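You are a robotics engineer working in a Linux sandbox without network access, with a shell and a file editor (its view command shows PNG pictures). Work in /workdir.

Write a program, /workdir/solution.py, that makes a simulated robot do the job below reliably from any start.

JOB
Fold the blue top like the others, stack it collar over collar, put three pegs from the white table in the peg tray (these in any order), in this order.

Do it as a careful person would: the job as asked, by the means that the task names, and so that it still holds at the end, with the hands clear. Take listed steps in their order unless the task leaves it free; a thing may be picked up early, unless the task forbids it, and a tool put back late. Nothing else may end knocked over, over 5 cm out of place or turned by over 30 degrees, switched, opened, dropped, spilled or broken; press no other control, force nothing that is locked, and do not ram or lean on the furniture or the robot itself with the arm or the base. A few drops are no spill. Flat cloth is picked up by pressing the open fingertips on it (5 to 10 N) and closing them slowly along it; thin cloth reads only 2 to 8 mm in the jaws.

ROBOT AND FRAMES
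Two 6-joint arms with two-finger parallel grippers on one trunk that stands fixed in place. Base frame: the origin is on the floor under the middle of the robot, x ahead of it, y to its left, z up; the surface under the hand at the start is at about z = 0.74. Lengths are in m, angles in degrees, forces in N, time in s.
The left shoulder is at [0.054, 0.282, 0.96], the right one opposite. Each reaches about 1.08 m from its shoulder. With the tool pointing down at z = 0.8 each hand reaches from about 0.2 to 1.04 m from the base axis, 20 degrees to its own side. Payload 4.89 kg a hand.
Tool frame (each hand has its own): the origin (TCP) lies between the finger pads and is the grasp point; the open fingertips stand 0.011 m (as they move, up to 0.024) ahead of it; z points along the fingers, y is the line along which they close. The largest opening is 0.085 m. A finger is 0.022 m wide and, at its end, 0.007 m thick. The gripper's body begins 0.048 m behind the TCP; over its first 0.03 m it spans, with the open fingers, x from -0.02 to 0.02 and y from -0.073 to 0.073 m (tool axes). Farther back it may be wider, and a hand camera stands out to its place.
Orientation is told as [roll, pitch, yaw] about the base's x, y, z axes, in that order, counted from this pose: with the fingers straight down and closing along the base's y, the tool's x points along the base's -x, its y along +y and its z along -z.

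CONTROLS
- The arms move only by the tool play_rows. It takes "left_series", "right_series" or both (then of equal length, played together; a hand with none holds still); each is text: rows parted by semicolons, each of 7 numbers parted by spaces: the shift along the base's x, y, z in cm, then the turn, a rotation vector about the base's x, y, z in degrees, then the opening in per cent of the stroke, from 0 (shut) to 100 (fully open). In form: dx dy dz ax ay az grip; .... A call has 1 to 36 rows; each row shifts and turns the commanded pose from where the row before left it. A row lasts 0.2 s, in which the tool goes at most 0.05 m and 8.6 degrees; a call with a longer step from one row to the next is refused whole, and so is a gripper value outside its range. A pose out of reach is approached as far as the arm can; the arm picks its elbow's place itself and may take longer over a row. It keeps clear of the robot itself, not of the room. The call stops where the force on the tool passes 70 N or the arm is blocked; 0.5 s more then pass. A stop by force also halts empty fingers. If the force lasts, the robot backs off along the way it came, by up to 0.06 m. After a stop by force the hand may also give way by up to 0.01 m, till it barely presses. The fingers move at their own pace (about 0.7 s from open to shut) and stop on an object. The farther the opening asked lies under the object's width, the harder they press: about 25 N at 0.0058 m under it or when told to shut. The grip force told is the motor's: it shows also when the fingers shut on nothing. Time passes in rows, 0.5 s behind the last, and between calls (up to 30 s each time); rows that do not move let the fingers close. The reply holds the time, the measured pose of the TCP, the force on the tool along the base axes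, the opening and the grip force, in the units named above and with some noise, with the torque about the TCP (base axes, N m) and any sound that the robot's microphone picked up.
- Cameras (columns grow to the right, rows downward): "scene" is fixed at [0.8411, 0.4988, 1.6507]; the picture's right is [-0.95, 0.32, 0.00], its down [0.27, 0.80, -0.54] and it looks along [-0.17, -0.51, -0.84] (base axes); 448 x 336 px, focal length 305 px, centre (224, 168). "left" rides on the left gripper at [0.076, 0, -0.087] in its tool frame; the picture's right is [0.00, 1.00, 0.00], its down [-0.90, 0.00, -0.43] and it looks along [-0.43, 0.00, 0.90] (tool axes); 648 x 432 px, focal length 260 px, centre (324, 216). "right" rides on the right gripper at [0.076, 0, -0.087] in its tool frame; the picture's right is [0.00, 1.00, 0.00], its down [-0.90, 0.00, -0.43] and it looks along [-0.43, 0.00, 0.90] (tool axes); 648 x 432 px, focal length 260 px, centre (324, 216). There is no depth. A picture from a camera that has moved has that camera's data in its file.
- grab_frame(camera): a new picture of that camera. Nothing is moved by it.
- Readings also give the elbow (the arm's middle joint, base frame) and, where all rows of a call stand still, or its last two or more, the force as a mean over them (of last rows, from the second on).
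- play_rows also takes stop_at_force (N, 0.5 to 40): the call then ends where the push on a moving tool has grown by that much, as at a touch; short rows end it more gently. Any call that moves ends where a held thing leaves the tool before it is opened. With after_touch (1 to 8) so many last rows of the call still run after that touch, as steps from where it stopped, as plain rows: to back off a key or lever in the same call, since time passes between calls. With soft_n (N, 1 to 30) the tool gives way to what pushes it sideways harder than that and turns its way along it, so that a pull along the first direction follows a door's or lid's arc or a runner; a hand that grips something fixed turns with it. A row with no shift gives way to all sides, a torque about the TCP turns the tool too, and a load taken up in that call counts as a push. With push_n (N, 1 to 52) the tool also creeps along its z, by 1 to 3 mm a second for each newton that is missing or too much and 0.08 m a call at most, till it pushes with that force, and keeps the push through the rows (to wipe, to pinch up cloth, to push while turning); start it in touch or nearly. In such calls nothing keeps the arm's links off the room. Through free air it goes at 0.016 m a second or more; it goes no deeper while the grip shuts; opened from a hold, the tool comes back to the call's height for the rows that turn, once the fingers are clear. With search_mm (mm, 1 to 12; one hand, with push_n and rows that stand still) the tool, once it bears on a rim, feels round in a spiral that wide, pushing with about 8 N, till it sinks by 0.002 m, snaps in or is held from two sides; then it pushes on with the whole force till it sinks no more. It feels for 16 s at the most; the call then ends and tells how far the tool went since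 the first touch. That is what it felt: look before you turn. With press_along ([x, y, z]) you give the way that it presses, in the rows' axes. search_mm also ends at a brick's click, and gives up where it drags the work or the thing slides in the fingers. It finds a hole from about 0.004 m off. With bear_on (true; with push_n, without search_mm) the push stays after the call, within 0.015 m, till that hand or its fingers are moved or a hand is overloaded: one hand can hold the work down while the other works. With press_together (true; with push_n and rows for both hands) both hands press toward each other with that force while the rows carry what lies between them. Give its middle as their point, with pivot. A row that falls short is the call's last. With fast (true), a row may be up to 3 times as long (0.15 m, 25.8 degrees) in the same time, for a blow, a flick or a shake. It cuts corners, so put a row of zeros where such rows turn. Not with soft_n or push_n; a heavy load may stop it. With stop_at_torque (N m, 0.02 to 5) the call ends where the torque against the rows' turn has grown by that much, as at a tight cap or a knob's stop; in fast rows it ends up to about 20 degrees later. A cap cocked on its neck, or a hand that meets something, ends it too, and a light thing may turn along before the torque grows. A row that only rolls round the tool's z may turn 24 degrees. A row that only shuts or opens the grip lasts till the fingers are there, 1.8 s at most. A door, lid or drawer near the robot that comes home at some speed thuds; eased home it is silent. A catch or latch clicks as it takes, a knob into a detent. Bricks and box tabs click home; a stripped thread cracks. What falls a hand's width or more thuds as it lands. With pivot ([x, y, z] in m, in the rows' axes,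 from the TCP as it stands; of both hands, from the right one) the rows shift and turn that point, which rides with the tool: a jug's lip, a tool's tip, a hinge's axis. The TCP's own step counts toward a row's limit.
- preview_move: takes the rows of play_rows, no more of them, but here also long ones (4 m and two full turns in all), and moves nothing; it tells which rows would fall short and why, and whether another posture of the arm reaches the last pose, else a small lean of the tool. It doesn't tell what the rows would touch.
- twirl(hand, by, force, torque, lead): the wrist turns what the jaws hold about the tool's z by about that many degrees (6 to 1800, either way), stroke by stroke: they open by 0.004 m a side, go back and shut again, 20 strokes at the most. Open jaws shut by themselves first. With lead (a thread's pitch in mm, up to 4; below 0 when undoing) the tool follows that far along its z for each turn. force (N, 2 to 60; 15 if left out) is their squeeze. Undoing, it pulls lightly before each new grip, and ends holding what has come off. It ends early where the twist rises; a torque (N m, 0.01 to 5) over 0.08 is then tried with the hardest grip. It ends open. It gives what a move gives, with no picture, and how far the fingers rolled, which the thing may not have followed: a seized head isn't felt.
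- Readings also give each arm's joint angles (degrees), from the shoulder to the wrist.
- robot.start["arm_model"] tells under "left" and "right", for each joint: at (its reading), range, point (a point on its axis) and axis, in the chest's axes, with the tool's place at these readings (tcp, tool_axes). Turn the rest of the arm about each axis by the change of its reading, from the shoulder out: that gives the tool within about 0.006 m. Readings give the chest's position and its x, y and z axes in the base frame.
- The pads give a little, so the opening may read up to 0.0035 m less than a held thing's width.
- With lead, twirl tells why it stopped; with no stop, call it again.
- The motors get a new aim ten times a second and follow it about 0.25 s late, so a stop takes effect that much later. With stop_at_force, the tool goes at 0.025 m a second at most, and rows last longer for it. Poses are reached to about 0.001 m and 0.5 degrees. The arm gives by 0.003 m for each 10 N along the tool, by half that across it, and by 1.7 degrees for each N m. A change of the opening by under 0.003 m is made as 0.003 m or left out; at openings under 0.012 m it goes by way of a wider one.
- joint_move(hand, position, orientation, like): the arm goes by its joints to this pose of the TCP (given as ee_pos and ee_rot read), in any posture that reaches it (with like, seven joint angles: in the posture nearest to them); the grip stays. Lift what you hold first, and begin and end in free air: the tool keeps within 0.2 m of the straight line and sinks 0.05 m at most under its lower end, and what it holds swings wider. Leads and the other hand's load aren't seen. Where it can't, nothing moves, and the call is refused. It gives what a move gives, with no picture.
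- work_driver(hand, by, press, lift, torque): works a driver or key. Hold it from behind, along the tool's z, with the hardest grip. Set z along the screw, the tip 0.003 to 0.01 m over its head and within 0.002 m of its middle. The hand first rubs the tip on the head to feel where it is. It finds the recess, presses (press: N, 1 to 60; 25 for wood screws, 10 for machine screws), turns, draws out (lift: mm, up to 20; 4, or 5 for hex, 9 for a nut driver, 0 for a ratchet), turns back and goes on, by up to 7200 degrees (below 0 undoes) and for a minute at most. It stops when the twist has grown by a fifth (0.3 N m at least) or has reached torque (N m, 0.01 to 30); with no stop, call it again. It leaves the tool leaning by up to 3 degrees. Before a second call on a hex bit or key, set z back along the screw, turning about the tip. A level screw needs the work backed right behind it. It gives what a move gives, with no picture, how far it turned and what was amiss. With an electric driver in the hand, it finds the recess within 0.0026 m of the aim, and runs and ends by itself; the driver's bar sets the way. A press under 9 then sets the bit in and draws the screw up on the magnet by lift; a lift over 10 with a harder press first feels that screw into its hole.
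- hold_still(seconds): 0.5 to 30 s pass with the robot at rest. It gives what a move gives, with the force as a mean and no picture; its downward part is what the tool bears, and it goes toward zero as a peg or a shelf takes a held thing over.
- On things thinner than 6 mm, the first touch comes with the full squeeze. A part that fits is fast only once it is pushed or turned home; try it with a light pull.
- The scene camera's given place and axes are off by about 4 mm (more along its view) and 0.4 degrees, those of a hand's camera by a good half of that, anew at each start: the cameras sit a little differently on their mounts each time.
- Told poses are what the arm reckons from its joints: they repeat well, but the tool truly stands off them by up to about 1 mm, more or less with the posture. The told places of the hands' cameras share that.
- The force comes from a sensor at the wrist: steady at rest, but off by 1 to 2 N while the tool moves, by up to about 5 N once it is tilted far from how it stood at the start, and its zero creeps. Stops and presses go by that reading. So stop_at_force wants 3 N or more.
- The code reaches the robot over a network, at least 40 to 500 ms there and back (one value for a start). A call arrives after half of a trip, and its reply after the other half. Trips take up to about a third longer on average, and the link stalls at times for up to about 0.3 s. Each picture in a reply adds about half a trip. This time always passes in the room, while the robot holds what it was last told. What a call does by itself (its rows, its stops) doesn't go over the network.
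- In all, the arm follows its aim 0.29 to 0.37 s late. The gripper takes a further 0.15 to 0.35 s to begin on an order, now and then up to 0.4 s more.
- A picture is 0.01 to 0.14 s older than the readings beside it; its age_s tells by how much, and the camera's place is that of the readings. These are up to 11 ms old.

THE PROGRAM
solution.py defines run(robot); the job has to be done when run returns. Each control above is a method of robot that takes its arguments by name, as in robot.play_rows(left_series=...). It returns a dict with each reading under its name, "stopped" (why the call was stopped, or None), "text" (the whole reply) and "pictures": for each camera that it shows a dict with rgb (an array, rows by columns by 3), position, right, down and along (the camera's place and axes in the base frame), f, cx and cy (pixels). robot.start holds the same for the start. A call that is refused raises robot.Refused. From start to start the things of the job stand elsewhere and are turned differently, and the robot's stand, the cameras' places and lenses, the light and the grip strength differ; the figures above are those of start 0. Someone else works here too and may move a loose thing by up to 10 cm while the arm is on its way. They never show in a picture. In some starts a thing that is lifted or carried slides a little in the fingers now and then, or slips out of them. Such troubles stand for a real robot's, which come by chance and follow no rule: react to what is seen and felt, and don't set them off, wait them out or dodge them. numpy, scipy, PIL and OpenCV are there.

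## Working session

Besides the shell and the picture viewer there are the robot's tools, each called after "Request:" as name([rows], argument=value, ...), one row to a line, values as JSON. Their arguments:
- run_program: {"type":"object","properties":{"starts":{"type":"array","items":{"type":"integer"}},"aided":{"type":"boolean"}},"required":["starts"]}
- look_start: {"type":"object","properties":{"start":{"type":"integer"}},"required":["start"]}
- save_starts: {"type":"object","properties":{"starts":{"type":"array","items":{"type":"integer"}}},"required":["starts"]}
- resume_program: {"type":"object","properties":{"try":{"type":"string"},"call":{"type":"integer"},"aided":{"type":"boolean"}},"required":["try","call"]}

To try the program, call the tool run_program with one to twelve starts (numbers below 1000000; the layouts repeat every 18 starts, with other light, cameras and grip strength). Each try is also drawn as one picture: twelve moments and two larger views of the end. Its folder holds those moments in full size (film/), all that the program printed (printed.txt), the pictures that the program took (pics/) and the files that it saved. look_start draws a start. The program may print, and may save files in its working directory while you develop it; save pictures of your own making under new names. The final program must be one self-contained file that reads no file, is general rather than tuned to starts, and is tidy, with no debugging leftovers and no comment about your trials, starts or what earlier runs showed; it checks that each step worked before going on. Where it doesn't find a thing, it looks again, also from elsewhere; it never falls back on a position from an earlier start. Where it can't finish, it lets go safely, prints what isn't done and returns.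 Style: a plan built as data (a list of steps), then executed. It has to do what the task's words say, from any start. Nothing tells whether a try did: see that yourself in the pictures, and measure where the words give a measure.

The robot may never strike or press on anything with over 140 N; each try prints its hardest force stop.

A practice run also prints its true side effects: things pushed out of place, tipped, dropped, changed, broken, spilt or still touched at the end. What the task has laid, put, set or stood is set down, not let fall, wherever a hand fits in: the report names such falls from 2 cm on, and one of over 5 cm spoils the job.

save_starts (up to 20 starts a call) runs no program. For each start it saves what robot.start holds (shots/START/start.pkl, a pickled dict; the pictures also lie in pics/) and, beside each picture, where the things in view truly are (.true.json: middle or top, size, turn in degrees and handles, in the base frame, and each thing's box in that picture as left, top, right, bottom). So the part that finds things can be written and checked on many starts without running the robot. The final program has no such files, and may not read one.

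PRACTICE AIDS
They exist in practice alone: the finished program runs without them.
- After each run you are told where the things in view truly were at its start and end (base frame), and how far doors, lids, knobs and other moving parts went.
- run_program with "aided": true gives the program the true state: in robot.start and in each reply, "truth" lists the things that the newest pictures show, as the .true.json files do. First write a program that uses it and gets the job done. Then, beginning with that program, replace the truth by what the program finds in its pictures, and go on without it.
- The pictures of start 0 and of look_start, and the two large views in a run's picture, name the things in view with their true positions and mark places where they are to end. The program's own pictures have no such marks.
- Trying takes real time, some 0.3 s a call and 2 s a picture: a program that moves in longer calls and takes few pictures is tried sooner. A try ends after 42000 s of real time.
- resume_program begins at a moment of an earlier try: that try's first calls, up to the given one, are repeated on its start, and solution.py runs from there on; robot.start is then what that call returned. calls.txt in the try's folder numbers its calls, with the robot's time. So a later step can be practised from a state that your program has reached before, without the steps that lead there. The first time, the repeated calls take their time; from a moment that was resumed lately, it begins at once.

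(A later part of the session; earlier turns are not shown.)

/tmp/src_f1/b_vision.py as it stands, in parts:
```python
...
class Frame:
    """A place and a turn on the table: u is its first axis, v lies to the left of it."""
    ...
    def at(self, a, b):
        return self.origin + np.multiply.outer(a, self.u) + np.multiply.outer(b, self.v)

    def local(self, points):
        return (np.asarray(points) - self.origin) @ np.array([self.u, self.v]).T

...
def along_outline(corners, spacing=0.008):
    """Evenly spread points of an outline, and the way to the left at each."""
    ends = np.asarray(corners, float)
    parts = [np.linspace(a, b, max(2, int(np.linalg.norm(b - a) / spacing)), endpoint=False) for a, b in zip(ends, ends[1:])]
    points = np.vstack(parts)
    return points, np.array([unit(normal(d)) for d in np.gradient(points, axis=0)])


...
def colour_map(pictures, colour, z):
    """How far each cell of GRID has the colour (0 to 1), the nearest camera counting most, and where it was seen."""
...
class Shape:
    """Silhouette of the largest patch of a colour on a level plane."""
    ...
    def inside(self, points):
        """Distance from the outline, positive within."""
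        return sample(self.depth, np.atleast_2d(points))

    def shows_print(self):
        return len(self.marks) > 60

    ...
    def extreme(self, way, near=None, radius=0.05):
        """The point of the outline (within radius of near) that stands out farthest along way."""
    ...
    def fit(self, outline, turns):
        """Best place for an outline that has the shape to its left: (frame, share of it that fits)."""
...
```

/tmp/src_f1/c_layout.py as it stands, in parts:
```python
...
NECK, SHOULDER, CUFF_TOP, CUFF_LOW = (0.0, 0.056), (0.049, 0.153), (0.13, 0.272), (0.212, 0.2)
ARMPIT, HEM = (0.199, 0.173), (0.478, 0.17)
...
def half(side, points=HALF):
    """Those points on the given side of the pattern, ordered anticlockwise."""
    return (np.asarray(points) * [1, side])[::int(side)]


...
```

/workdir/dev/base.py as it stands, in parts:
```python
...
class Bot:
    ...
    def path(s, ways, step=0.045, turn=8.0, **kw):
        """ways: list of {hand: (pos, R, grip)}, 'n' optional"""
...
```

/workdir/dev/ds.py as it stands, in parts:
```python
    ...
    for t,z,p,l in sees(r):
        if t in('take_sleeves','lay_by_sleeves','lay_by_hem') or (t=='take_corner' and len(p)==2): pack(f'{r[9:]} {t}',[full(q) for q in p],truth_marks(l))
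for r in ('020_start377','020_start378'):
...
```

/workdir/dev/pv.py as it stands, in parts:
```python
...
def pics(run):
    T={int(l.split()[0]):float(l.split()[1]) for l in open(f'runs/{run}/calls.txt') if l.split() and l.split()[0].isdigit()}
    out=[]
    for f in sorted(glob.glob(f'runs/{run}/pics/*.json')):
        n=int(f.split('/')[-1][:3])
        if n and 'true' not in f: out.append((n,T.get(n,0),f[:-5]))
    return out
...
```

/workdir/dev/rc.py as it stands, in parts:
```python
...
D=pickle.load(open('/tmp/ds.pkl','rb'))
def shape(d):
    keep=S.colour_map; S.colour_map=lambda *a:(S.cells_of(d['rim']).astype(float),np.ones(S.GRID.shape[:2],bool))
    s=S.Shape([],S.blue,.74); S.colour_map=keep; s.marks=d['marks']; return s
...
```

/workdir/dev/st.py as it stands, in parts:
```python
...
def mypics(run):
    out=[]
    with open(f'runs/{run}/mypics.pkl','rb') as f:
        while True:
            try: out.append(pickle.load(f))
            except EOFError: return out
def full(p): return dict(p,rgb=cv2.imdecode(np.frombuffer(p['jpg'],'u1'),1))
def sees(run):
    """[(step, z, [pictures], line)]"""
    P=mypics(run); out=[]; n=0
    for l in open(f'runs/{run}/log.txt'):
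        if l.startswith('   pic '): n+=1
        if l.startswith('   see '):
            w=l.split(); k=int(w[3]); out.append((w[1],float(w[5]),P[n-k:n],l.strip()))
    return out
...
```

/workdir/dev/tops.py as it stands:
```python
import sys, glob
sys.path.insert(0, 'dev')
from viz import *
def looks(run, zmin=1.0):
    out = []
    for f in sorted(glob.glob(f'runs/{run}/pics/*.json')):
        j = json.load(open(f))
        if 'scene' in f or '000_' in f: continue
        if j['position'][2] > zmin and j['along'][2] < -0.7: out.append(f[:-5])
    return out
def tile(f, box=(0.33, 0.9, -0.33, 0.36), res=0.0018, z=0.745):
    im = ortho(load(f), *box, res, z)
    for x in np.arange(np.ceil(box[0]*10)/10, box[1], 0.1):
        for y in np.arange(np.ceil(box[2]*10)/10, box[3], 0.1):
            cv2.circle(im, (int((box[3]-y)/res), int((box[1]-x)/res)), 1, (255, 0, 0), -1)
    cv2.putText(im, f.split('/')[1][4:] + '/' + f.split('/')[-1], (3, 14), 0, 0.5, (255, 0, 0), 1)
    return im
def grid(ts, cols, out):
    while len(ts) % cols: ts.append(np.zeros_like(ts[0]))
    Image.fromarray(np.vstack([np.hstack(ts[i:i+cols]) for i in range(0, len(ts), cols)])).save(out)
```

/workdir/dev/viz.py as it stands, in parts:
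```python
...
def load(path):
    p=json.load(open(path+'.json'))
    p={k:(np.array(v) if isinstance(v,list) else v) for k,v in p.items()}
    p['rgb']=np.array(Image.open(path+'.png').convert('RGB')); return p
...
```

View /tmp/a.png

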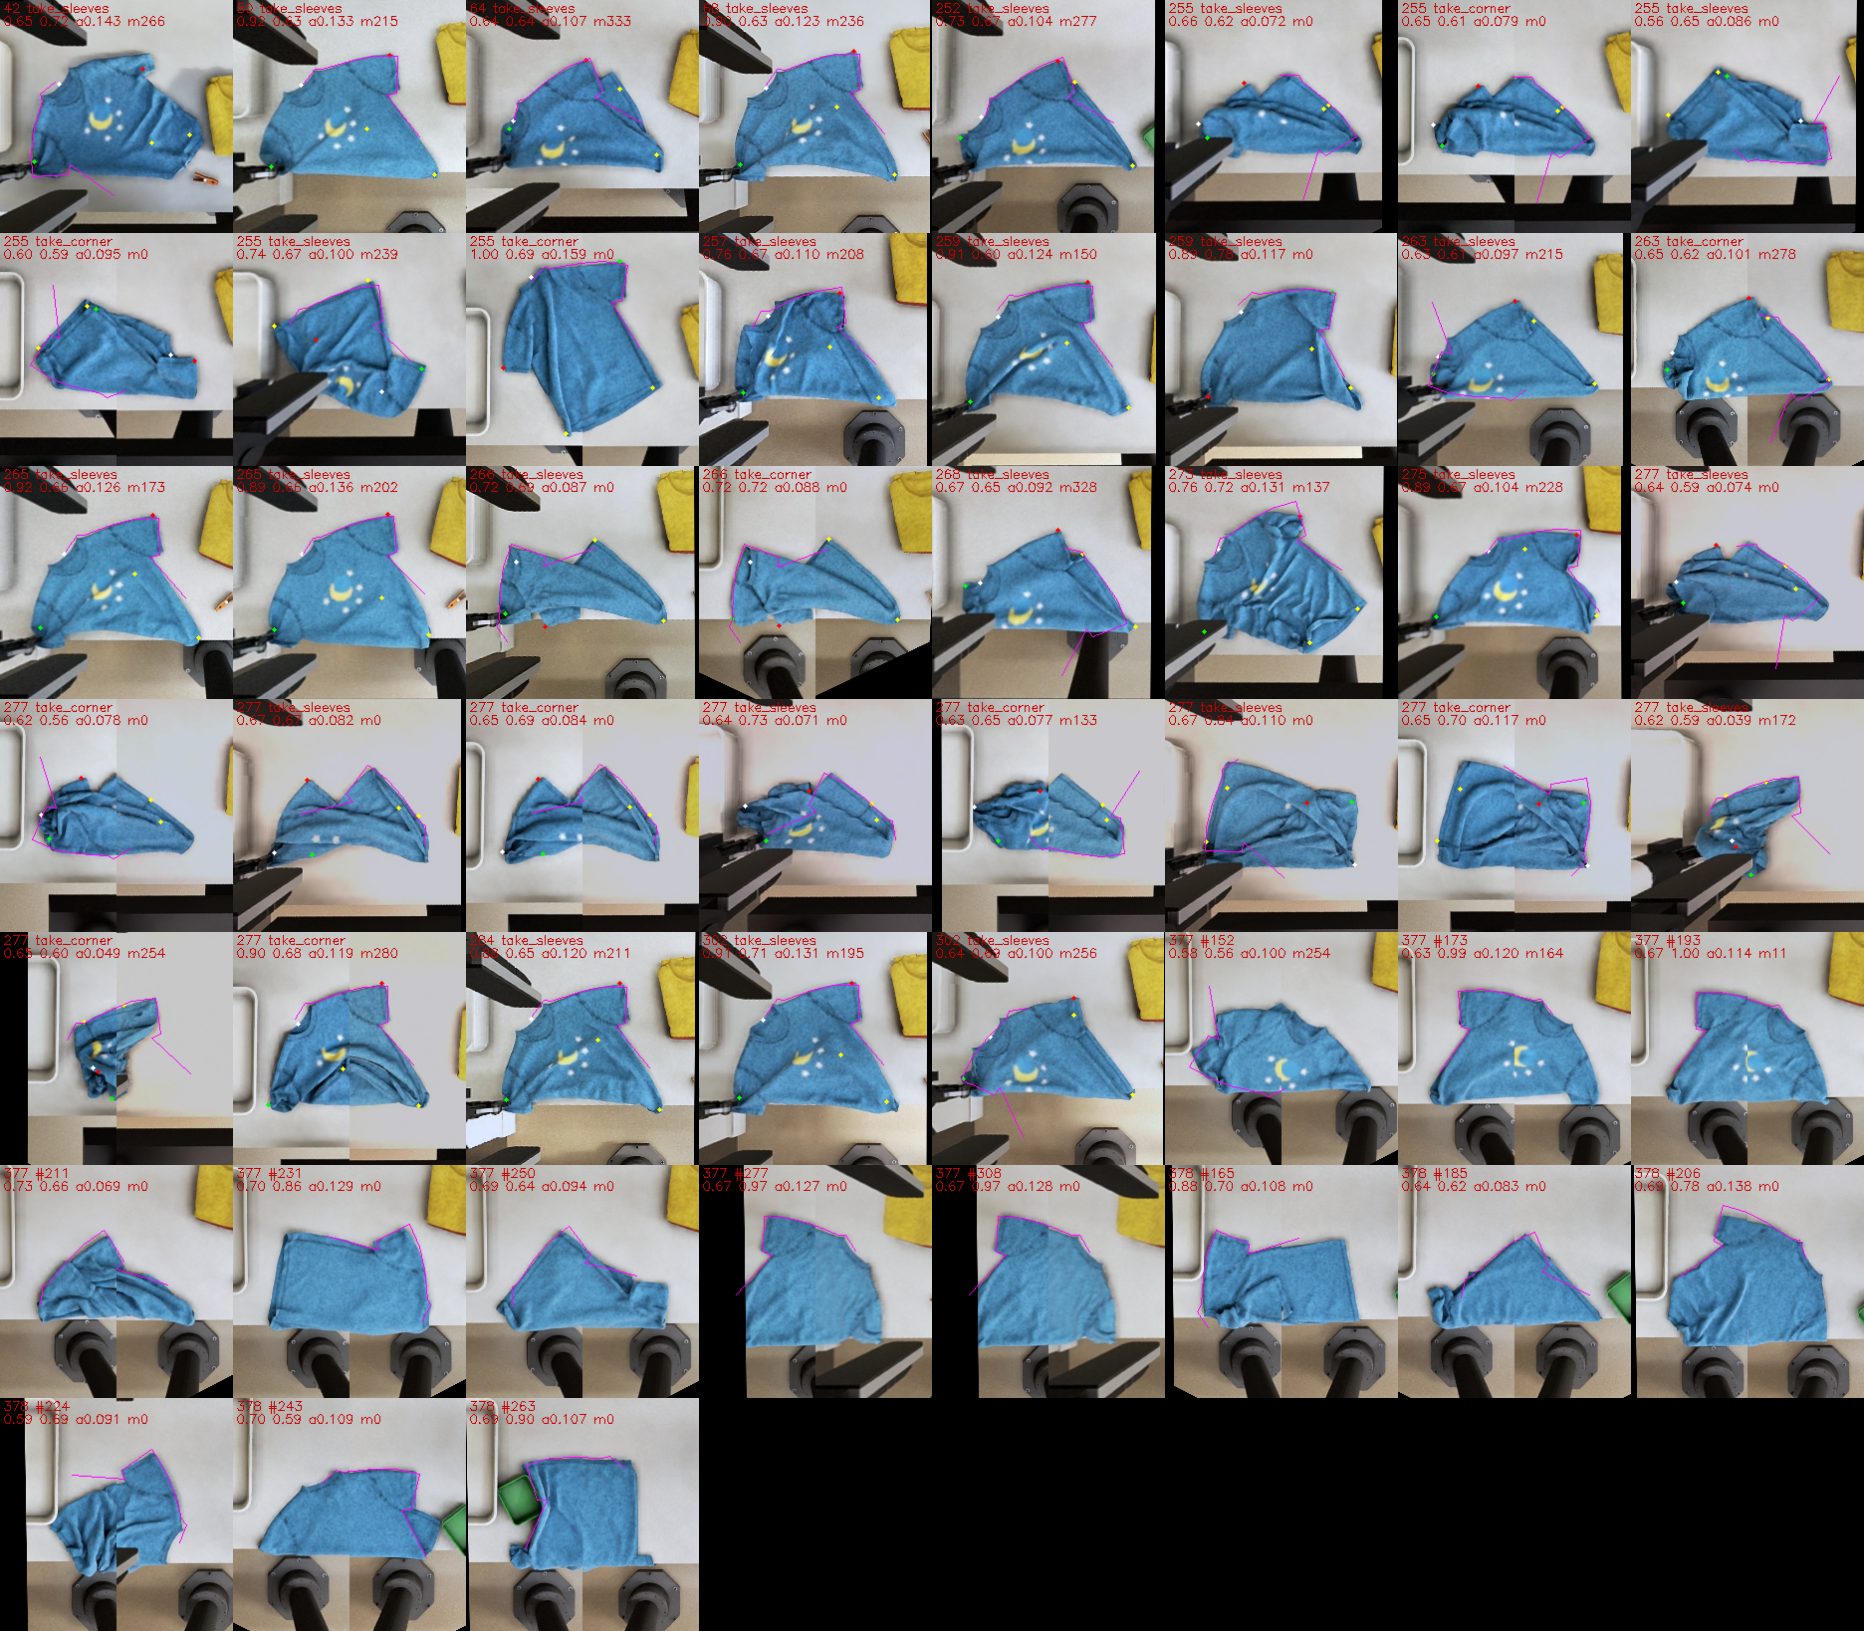

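```bash
cd /workdir; cat > dev/rc2.py <<'E'
from rc import *
H=S.HALF
def T(name,side):
    own={'yoke':H[3:],'yoke2':H[2:],'yoke3':np.vstack([[(0.27,S.HEM[1])],H[2:]])}[name]
    pts=np.vstack([own,(H[6:9]*[1,-1])[::-1]])
    return S.half(side,pts)
NAMES=['yoke','yoke2','yoke3']
def job(i):
    top=shape(D[i]); out={}
    for n in NAMES:
        for side in (1,-1):
            fr,s=top.fit(T(n,side),range(0,360,9)); p,_=S.along_outline(T(n,side)); e=np.abs(top.inside(fr.at(*p.T)))
            out[n,side]=(fr.origin,fr.turn,s,(e<0.005).mean(),e.mean())
    return out
if __name__=='__main__':
    with Pool(2) as p: pickle.dump(p.map(job,range(len(D))),open('/tmp/fits2.pkl','wb'))
E
cd dev; time python3 rc2.py; python3 - <<'E'
from rc2 import *
import collections
F=pickle.load(open('/tmp/fits2.pkl','rb'))
for n in NAMES:
  for col in (2,):
    R=collections.defaultdict(list)
    for d,f in zip(D,F):
        top=shape(d); face=-1 if top.shows_print() else 1
        side=max((1,-1),key=lambda s:f[n,s][col]); o,t=f[n,side][:2]; s=f[n,side][col]
        if not d['truth']: R['un',''].append('%s:%.2f'%(d['tag'].replace(' ',''),s)); continue
        fr=S.Frame(o,t); tip=top.extreme(side*fr.v,fr.at(S.CUFF_TOP[0],side*S.CUFF_TOP[1]),0.06)
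        hand=side*face; true=d['truth'][3 if hand>0 else 2][:2]; wrong=d['truth'][2 if hand>0 else 3][:2]
        k='good' if np.linalg.norm(tip-true)<0.08 else 'swap' if np.linalg.norm(tip-wrong)<0.08 else 'bad'
        R[d['tag'].split()[1].replace('take_corner','take_sleeves'),k].append(int(round(s*100)))
    print('==',n,col)
    for k in sorted(R): print(k,len(R[k]),*sorted(R[k]))
E
```

```text
== yoke 2
('lay_by_hem', 'bad') 5 69 70 71 71 73
('lay_by_hem', 'good') 43 71 71 74 76 77 77 79 79 79 79 79 79 79 79 79 79 80 80 80 80 80 80 81 82 82 82 82 82 82 82 82 82 82 82 83 83 84 84 85 86 86 88 88
('lay_by_sleeves', 'bad') 55 65 65 66 66 66 66 67 67 67 67 67 67 67 67 68 68 68 68 68 68 68 68 68 68 69 69 69 69 69 69 69 70 70 70 70 70 70 71 71 71 71 71 71 71 71 72 72 72 72 72 73 74 76 76 82
('lay_by_sleeves', 'good') 2 60 82
('take_sleeves', 'bad') 18 65 68 68 69 69 70 72 72 73 74 74 74 75 76 76 79 80 84
('take_sleeves', 'good') 63 71 76 78 79 81 81 85 86 88 89 89 89 92 92 93 93 96 96 96 96 96 97 97 97 99 99 99 100 100 100 100 100 100 100 100 100 100 100 100 100 100 100 100 100 100 100 100 100 100 100 100 100 100 100 100 100 100 100 100 100 100 100 100
('un', '') 14 377#152:0.87 377#173:1.00 377#193:1.00 377#211:0.76 377#231:0.76 377#250:0.64 377#277:1.00 377#308:1.00 378#165:0.67 378#185:0.62 378#206:0.93 378#224:0.66 378#243:0.90 378#263:0.69
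== yoke2 2
('lay_by_hem', 'bad') 2 67 68
('lay_by_hem', 'good') 46 69 70 70 70 73 73 75 75 75 76 76 77 77 78 78 79 79 79 79 80 80 80 80 80 80 81 81 81 82 82 82 82 82 83 83 83 83 83 84 84 84 85 85 87 87 87
('lay_by_sleeves', 'bad') 54 63 63 63 63 63 64 64 64 64 64 65 65 65 65 65 65 65 65 65 65 66 66 66 66 66 67 67 67 67 67 67 68 68 68 68 68 68 68 68 68 69 69 69 69 69 69 69 69 70 70 70 73 74 79
('lay_by_sleeves', 'good') 3 58 65 82
('take_sleeves', 'bad') 17 65 65 66 68 70 71 71 72 73 73 73 74 76 76 79 80 80
('take_sleeves', 'good') 63 70 75 77 78 80 82 82 85 87 87 88 89 90 92 92 93 94 94 95 96 97 97 97 97 98 98 99 99 99 99 99 99 99 99 99 99 100 100 100 100 100 100 100 100 100 100 100 100 100 100 100 100 100 100 100 100 100 100 100 100 100 100 100
('take_sleeves', 'swap') 1 69
('un', '') 14 377#152:0.83 377#173:1.00 377#193:1.00 377#211:0.75 377#231:0.78 377#250:0.63 377#277:1.00 377#308:1.00 378#165:0.68 378#185:0.64 378#206:0.91 378#224:0.65 378#243:0.87 378#263:0.70
== yoke3 2
('lay_by_hem', 'good') 48 61 65 66 66 69 70 71 73 75 75 75 76 77 77 77 78 78 78 78 78 78 79 80 80 80 80 80 81 81 81 81 82 82 82 82 82 82 82 82 82 82 84 84 84 84 86 87 87
('lay_by_sleeves', 'bad') 30 58 58 58 59 59 59 59 59 60 61 61 61 61 61 61 62 62 62 63 63 63 64 64 65 65 65 65 66 68 75
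('lay_by_sleeves', 'good') 26 58 58 58 58 59 59 59 60 60 60 61 61 61 61 61 61 62 62 63 63 63 63 63 64 65 80
('lay_by_sleeves', 'swap') 1 61
('take_sleeves', 'bad') 18 59 62 63 64 65 65 65 67 69 69 70 70 70 70 73 73 73 78
('take_sleeves', 'good') 62 71 71 73 78 78 84 84 85 86 87 87 88 89 92 93 93 94 94 94 95 96 97 97 97 98 99 100 100 100 100 100 100 100 100 100 100 100 100 100 100 100 100 100 100 100 100 100 100 100 100 100 100 100 100 100 100 100 100 100 100 100 100
('take_sleeves', 'swap') 1 65
('un', '') 14 377#152:0.75 377#173:1.00 377#193:1.00 377#211:0.69 377#231:0.73 377#250:0.60 377#277:1.00 377#308:1.00 378#165:0.70 378#185:0.59 378#206:0.82 378#224:0.63 378#243:0.78 378#263:0.68
real	1m58.108s
user	3m50.979s
sys	0m0.141s
```

```bash
cd /workdir; cat > /tmp/t.py <<'E'
import sys,glob; sys.path.insert(0,'/workdir/dev')
from st import *
import pv
def counts(Ps):
    s=S.Shape(Ps,S.blue,0.745); lv,_=S.colour_map(Ps,S.blue,0.745)
    return [int((s.mask&(lv<t)).sum()) for t in (-0.4,-0.2,-0.1,0.1,0.3)]
R={}
for d in sorted(glob.glob('runs/*/mypics.pkl')):
    r=d.split('/')[1]
    for t,z,p,l in sees(r):
        if t in('take_sleeves','lay_by_sleeves','lay_by_hem') or (t=='take_corner' and len(p)==2): R.setdefault(t,[]).append(counts([full(q) for q in p]))
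for t,v in R.items():
    v=np.array(v); print(t)
    for i in (0,2,3,4): print('  ',i,*sorted(v[:,i])[:16],'...',*sorted(v[:,i])[-6:])
for r in ('020_start377','020_start378'):
    P=pv.pics(r)
    for k,(n,t,f) in enumerate(P[:-1]):
        if P[k+1][0]==n+1 and k>30:
            Ps=[{a:(np.array(v) if a in('position','right','down','along') else v) for a,v in load(x).items()} for x in (f,P[k+1][2])]
            print(r,n,counts(Ps))
E
python3 /tmp/t.py; cd dev; python3 - <<'E'
from rc2 import *
F=pickle.load(open('/tmp/fits2.pkl','rb')); L=[]
for d,f in zip(D,F):
    side=max((1,-1),key=lambda s:f['yoke2',s][2]); o,t,s=f['yoke2',side][:3]
    if s<0.82 or not d['truth']: continue
    top=shape(d); face=-1 if top.shows_print() else 1; fr=S.Frame(o,t)
    other=d['truth'][2 if side*face>0 else 3][:2]; a,b=fr.local(other)
    tips=[top.extreme(fr.at(k,-side)-fr.origin,fr.at(0.17,-side*0.23),0.1) for k in (0.5,1,1.5)]
    L.append((d['tag'].split()[1],a,-side*b,*[np.linalg.norm(p-other) for p in tips],*fr.local(tips[1])*[1,-side]))
for k in ('take_sleeves','take_corner','lay_by_hem','lay_by_sleeves'):
    v=np.array([l[1:] for l in L if l[0]==k]); print(k,len(v)); print(np.percentile(v,[0,10,50,90,100],axis=0).round(3))
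E
```

```text
take_sleeves
   0 0 0 0 0 0 0 0 0 0 111 117 137 140 144 146 150 ... 261 266 272 277 328 333
   2 0 0 0 0 0 0 0 0 0 180 184 207 215 215 222 225 ... 362 365 365 369 433 439
   3 0 0 0 0 0 8 9 13 59 243 249 272 276 284 292 293 ... 452 453 459 463 516 517
   4 0 0 0 0 33 39 78 132 139 401 428 431 438 458 499 503 ... 686 689 695 697 704 718
lay_by_sleeves
   0 0 0 0 0 0 0 0 0 0 0 0 0 0 0 0 0 ... 0 0 0 0 0 0
   2 0 0 0 0 0 0 0 0 0 0 0 0 0 0 0 0 ... 0 0 0 0 0 0
   3 0 0 0 0 0 0 0 0 0 0 0 0 0 0 0 0 ... 0 0 0 0 0 0
   4 0 0 0 0 0 0 0 0 0 0 0 0 0 0 0 0 ... 0 0 0 0 10 12
lay_by_hem
   0 0 0 0 0 0 0 0 0 0 0 0 0 0 0 0 0 ... 0 0 0 0 0 0
   2 0 0 0 0 0 0 0 0 0 0 0 0 0 0 0 0 ... 0 0 0 0 0 0
   3 0 0 0 0 0 0 0 0 0 0 0 0 0 0 0 0 ... 0 0 0 0 0 0
   4 0 0 0 0 0 0 0 0 0 0 0 0 0 0 0 0 ... 0 0 0 0 0 0
take_corner
   0 0 0 0 0 0 0 0 133 254 278 280 ... 0 0 133 254 278 280
   2 0 0 0 0 0 0 0 206 297 356 356 ... 0 0 206 297 356 356
   3 0 0 0 0 0 0 0 274 334 421 432 ... 0 0 274 334 421 432
   4 0 0 0 0 7 12 33 367 412 566 595 ... 12 33 367 412 566 595
020_start377 152 [254, 317, 342, 406, 581]
020_start377 173 [164, 227, 271, 393, 595]
020_start377 193 [11, 106, 165, 363, 561]
020_start377 211 [0, 0, 0, 0, 0]
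020_start377 231 [0, 0, 0, 0, 0]
020_start377 250 [0, 0, 0, 0, 0]
020_start377 277 [0, 0, 0, 0, 0]
020_start377 308 [0, 0, 0, 0, 0]
020_start378 165 [0, 0, 0, 0, 0]
020_start378 185 [0, 0, 0, 0, 0]
020_start378 206 [0, 0, 0, 0, 0]
020_start378 224 [0, 0, 0, 0, 0]
020_start378 243 [0, 0, 0, 0, 0]
020_start378 263 [0, 0, 0, 0, 0]
020_start378 310 [0, 0, 0, 0, 0]
020_start378 341 [0, 0, 0, 0, 0]
take_sleeves 55
[[ 0.018 -0.041  0.005  0.009  0.025  0.105  0.093]
 [ 0.106  0.2    0.02   0.022  0.036  0.147  0.159]
 [ 0.134  0.231  0.032  0.04   0.074  0.169  0.24 ]
 [ 0.147  0.244  0.068  0.113  0.127  0.207  0.252]
 [ 0.182  0.268  0.195  0.195  0.195  0.264  0.259]]
take_corner 1
[[0.113 0.237 0.021 0.098 0.11  0.194 0.182]
 [0.113 0.237 0.021 0.098 0.11  0.194 0.182]
 [0.113 0.237 0.021 0.098 0.11  0.194 0.182]
 [0.113 0.237 0.021 0.098 0.11  0.194 0.182]
 [0.113 0.237 0.021 0.098 0.11  0.194 0.182]]
lay_by_hem 16
[[0.118 0.161 0.022 0.085 0.1   0.201 0.16 ]
 [0.122 0.163 0.042 0.1   0.103 0.239 0.162]
 [0.138 0.177 0.057 0.111 0.112 0.248 0.17 ]
 [0.147 0.206 0.104 0.123 0.124 0.253 0.179]
 [0.152 0.21  0.128 0.13  0.133 0.256 0.207]]
lay_by_sleeves 1
[[0.092 0.115 0.161 0.163 0.163 0.245 0.172]
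 [0.092 0.115 0.161 0.163 0.163 0.245 0.172]
 [0.092 0.115 0.161 0.163 0.163 0.245 0.172]
 [0.092 0.115 0.161 0.163 0.163 0.245 0.172]
 [0.092 0.115 0.161 0.163 0.163 0.245 0.172]]
```

```bash
cd /workdir; cat runs/020_start369/printed.txt; python3 - <<'E'
import sys; sys.path.insert(0,'dev')
from pv import *
P=pics('020_start369'); print([(n,f[-5:]) for n,t,f in P[-24:]])
ts=[]
for n,t,f in P[-16:]:
    p=load(f); im=cv2.resize(p['rgb'],(432,288)); cv2.putText(im,f'{n} {np.round(p["position"],2)}',(3,14),0,0.5,(255,0,0),1); ts.append(im)
grid(ts,4,'/tmp/a.png')
E
```

```text
Not done: put the pegs in the tray (only 1 pegs were found)
[(167, '_left'), (168, 'right'), (170, '_left'), (171, 'right'), (174, '_left'), (175, 'right'), (177, '_left'), (178, 'right'), (180, '_left'), (181, 'right'), (183, '_left'), (184, 'right'), (187, '_left'), (188, 'right'), (190, '_left'), (191, 'right'), (193, '_left'), (194, 'right'), (196, '_left'), (197, 'right'), (200, '_left'), (201, 'right'), (203, '_left'), (204, 'right')]
```

View /tmp/a.png

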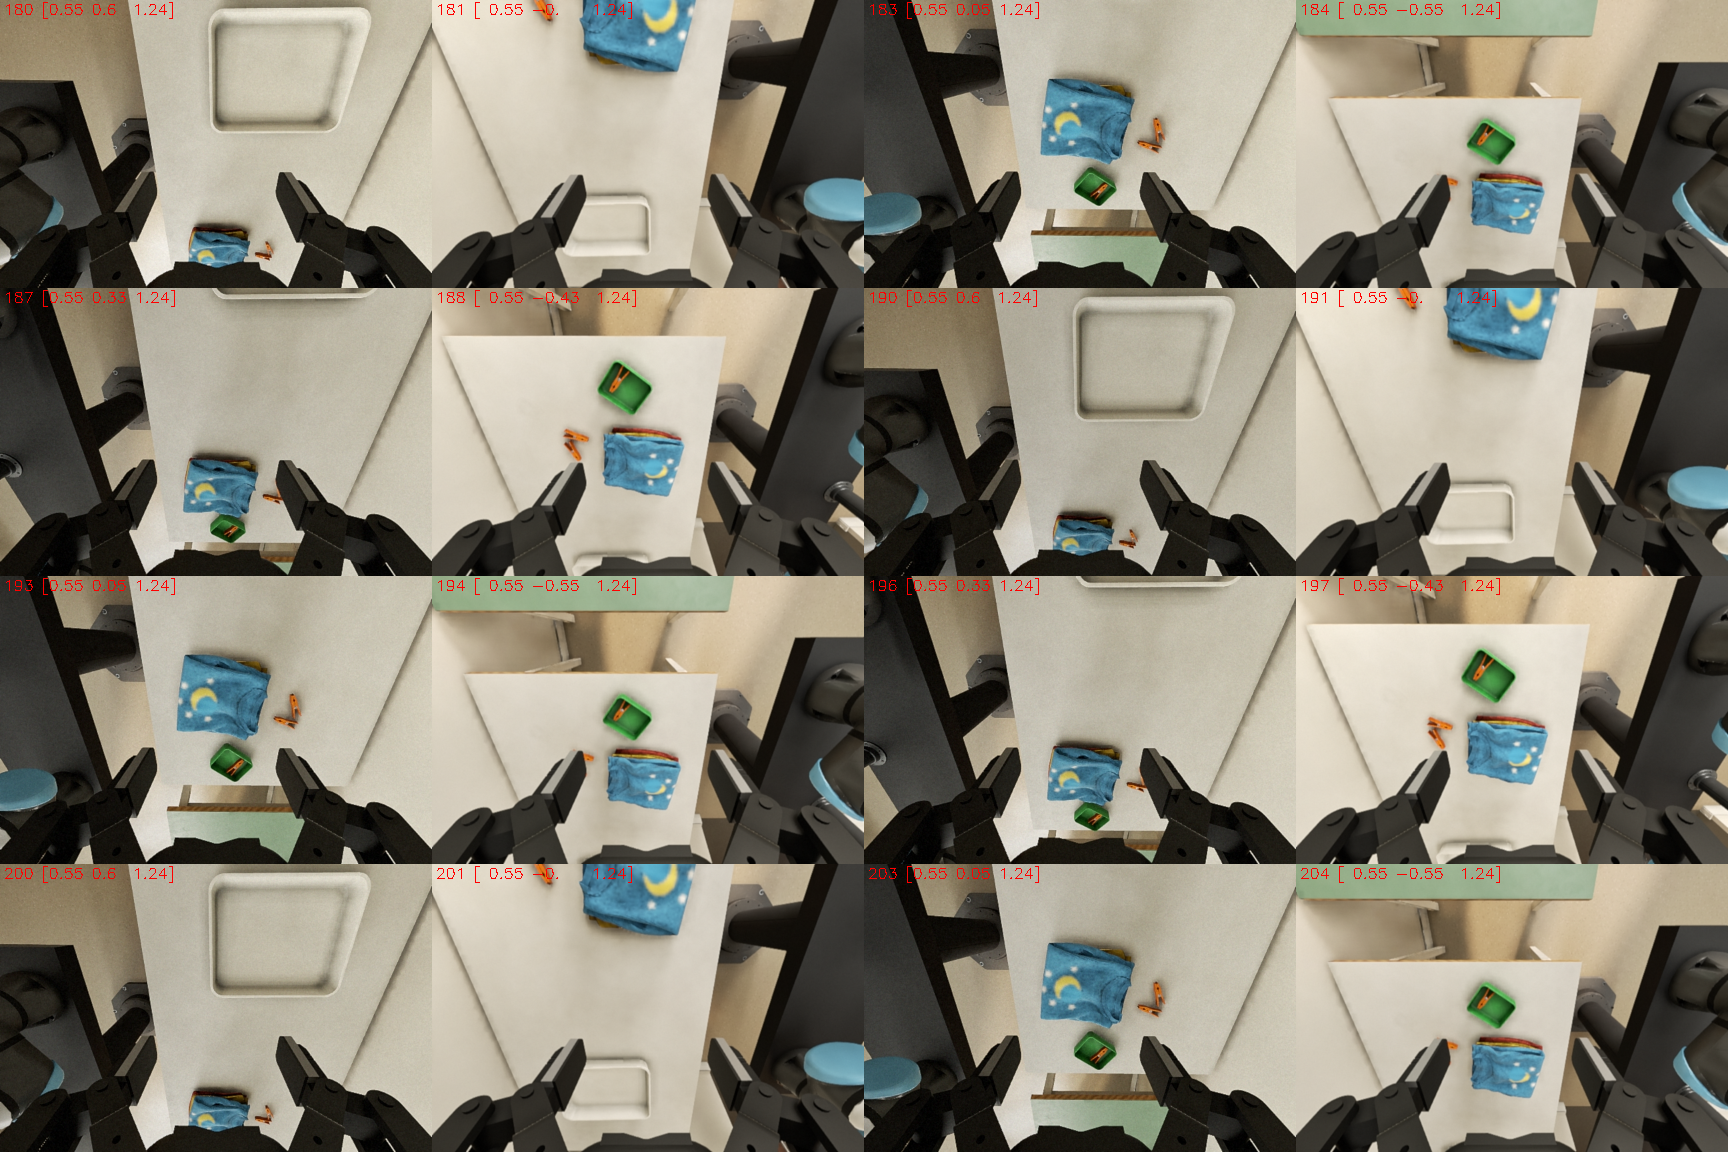

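```bash
cd /workdir; python3 - <<'E'
import sys; sys.path.insert(0,'dev')
from pv import *
P=pics('020_start369'); ts=[]
for n,t,f in P:
    if n>150: break
    p=load(f)
    if p['position'][1]>0.2: continue
    im=top(f,(0.35,0.95,-0.45,0.25),0.003,0.75); cv2.putText(im,f'{n} {f[-5:]}',(3,14),0,0.5,(255,0,0),1); ts.append(im)
grid(ts,8,'/tmp/a.png')
E
ls runs/020_start369; grep -n -i "peg" runs/020_start369/*.txt | head -20
```

```text
calls.txt
film
film.png
pics
printed.txt
solution.py
runs/020_start369/printed.txt:1:Not done: put the pegs in the tray (only 1 pegs were found)
```

View /tmp/a.png

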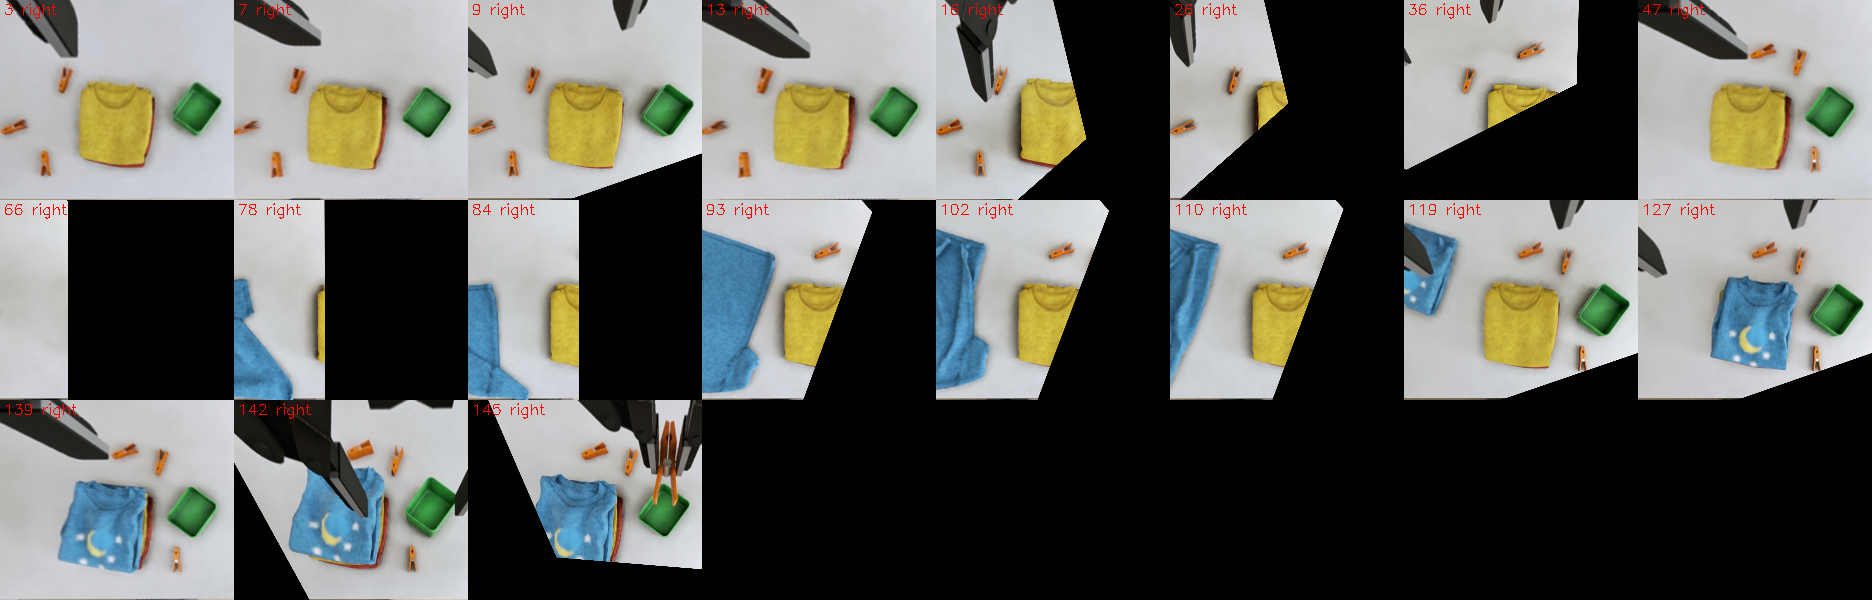

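```bash
cd /workdir; python3 - <<'E'
import sys; sys.path.insert(0,'dev')
from pv import *
P=pics('020_start369'); ts=[]
for n,t,f in P:
    if not 138<n<172: continue
    p=load(f)
    im=top(f,(0.65,0.9,-0.3,-0.02),0.001,0.751); cv2.putText(im,f'{n} {f[-5:]} {np.round(p["position"],2)}',(3,14),0,0.45,(255,0,0),1); ts.append(im)
grid(ts,6,'/tmp/a.png')
E
awk '$1>=140 && $1<=160' runs/020_start369/calls.txt | cut -c1-220
```

```text
140 355.0 s grab_frame
141 359.6 s play_rows
142 359.7 s grab_frame
143 359.9 s grab_frame
144 364.5 s play_rows
145 364.6 s grab_frame
146 364.9 s grab_frame
147 370.4 s play_rows
148 370.6 s grab_frame
149 370.8 s grab_frame
150 375.5 s play_rows
151 375.7 s grab_frame
152 375.9 s grab_frame
153 380.5 s play_rows
154 380.6 s grab_frame
155 380.9 s grab_frame
156 386.3 s play_rows
157 386.4 s grab_frame
158 386.7 s grab_frame
159 391.4 s play_rows
160 391.6 s grab_frame
```

View /tmp/a.png

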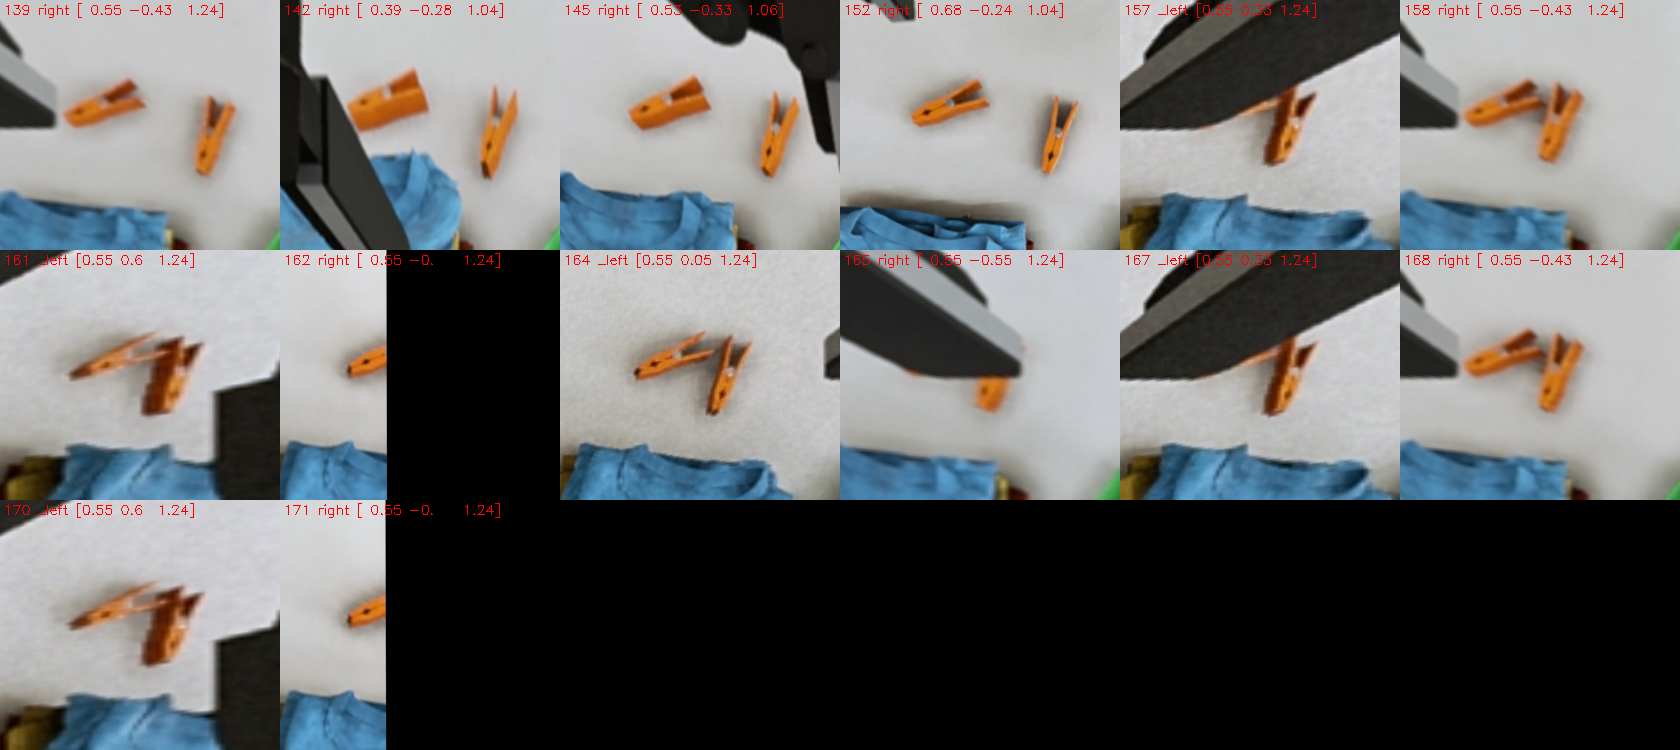

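```bash
cd /workdir; grep -h LAYOUT runs/01[89]_start*/log.txt | sort -k2,2n | cut -c1-260 | sed 's/\[[0-9., ]*\] edge/edge/' | awk '!s[$2]++'; grep -h -B1 -A3 "STOP stopped in row 1[13]" runs/015_start33/log.txt runs/019_start277/log.txt | cut -c1-330
```

```text
LAYOUT 0 edge [0.598, 0.688] pile ([0.874, -0.498], -2.5) tray ([0.785, -0.221], 38.1) place ([0.6, 0.002], 0.0) line ([0.628, 0.0], 0.0) spot [ 0.67400002 -0.34999999]
LAYOUT 2 edge [0.198, 1.088] pile ([0.549, 0.03], 3.5) tray ([0.539, -0.272], 23.7) place ([0.37, 0.49], -15.0) line ([0.35, 0.422], 0.0) spot None
LAYOUT 3 edge [0.25, 0.94] pile ([0.564, -0.22], 11.3) tray ([0.331, -0.323], 80.9) place ([0.31, 0.18], 0.0) line ([0.35, 0.158], 0.0) spot None
LAYOUT 4 edge [0.3, 1.138] pile ([0.644, 0.026], -1.4) tray ([0.503, -0.201], -32.6) place ([0.38, 0.456], -15.0) line ([0.35, 0.354], 0.0) spot None
LAYOUT 5 edge [0.55, 0.84] pile ([0.945, -0.204], 1.1) tray ([0.753, -0.549], 61.8) place ([0.56, 0.116], 0.0) line ([0.58, 0.122], 0.0) spot None
LAYOUT 6 edge [0.196, 1.09] pile ([0.488, 0.033], 3.1) tray ([0.368, -0.278], -66.5) place ([0.37, 0.493], -15.0) line ([0.35, 0.426], 0.0) spot None
LAYOUT 7 edge [0.198, 1.088] pile ([0.516, -0.091], -9.8) tray ([0.354, -0.341], 14.8) place ([0.36, 0.369], -10.0) line ([0.35, 0.324], 0.0) spot None
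LAYOUT 8 edge [0.302, 0.99] pile ([0.614, -0.139], 0.1) tray ([0.403, -0.42], -7.0) place ([0.32, 0.251], -5.0) line ([0.35, 0.186], 0.0) spot None
LAYOUT 9 edge [0.35, 1.034] pile ([0.568, -0.1], -5.7) tray ([0.612, -0.333], -36.2) place ([0.39, 0.35], -20.0) line ([0.38, 0.308], 0.0) spot None
LAYOUT 10 edge [0.248, 1.088] pile ([0.585, 0.043], -18.2) tray ([0.331, -0.187], -94.2) place ([0.38, 0.493], -20.0) line ([0.35, 0.402], 0.0) spot None
LAYOUT 11 edge [0.6, 0.79] pile ([0.882, -0.302], 0.9) tray ([0.737, -0.529], -50.0) place ([0.6, 0.098], -5.0) line ([0.63, 0.024], 0.0) spot None
LAYOUT 13 edge [0.346, 1.14] pile ([0.688, 0.005], -17.4) tray ([0.521, -0.233], -63.4) place ([0.38, 0.425], -15.0) line ([0.376, 0.364], 0.0) spot None
LAYOUT 14 edge [0.646, 0.836] pile ([0.966, -0.255], 7.2) tray ([0.735, -0.502], -74.8) place ([0.59, 0.075], 0.0) line ([0.676, 0.086], 0.0) spot None
LAYOUT 15 edge [0.298, 1.19] pile ([0.62, 0.035], -1.9) tray ([0.445, -0.191], -43.0) place ([0.38, 0.455], -15.0) line ([0.35, 0.364], 0.0) spot None
LAYOUT 16 edge [0.402, 0.89] pile ([0.742, -0.255], 6.3) tray ([0.783, -0.466], 14.1) place ([0.41, 0.105], 0.0) line ([0.432, 0.082], 0.0) spot None
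   mv t=45.1 wall=129 | r [0.451, 0.214, 0.83, 110.0, 0.0, 0.0] F[0.1, -0.3, -0.8] w0.0192 
   mv t=48.3 wall=142 | r [0.59, -0.157, 0.766, 110.0, -0.0, -0.0] F[-0.1, 0.1, -0.3] w0.0088 STOP stopped in row 11 (right hand): the held thing left the tool; the commanded pose is now the measured one
FAILED park_pegs stopped in row 11 (right hand): the held thing left the tool; the commanded pose is now the measured one
   mv t=50.9 wall=150 | l [0.498, 0.635, 1.08, -45.0, 0.0, 0.0] F[0.3, -0.3, -0.2] w0.0852 | r [0.59, -0.157, 0.95, 110.0, 0.0, 0.0] F[-0.2, 0.6, -0.7] w0.0404 
STEP park_pegs
--
   pic 10 right park_pegs
   mv t=69.9 wall=267 | r [0.528, 0.188, 0.746, 107.0, 0.0, 0.0] F[-1.4, -0.3, 3.2] w0.0224 STOP stopped in row 13 (right hand): the held thing left the tool; the commanded pose is now the measured one
FAILED park_pegs stopped in row 13 (right hand): the held thing left the tool; the commanded pose is now the measured one
   mv t=71.7 wall=276 | r [0.528, 0.188, 0.748, 107.0, 0.0, 0.0] F[-0.9, -0.8, 4.0] w0.0192 
   mv t=74.7 wall=287 | l [0.48, 0.604, 1.08, -45.0, 0.0, 0.0] F[-0.8, 0.6, -0.6] w0.0851 | r [0.528, 0.188, 0.95, 107.0, 0.0, 0.0] F[-0.3, -0.3, -0.4] w0.0399 
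```

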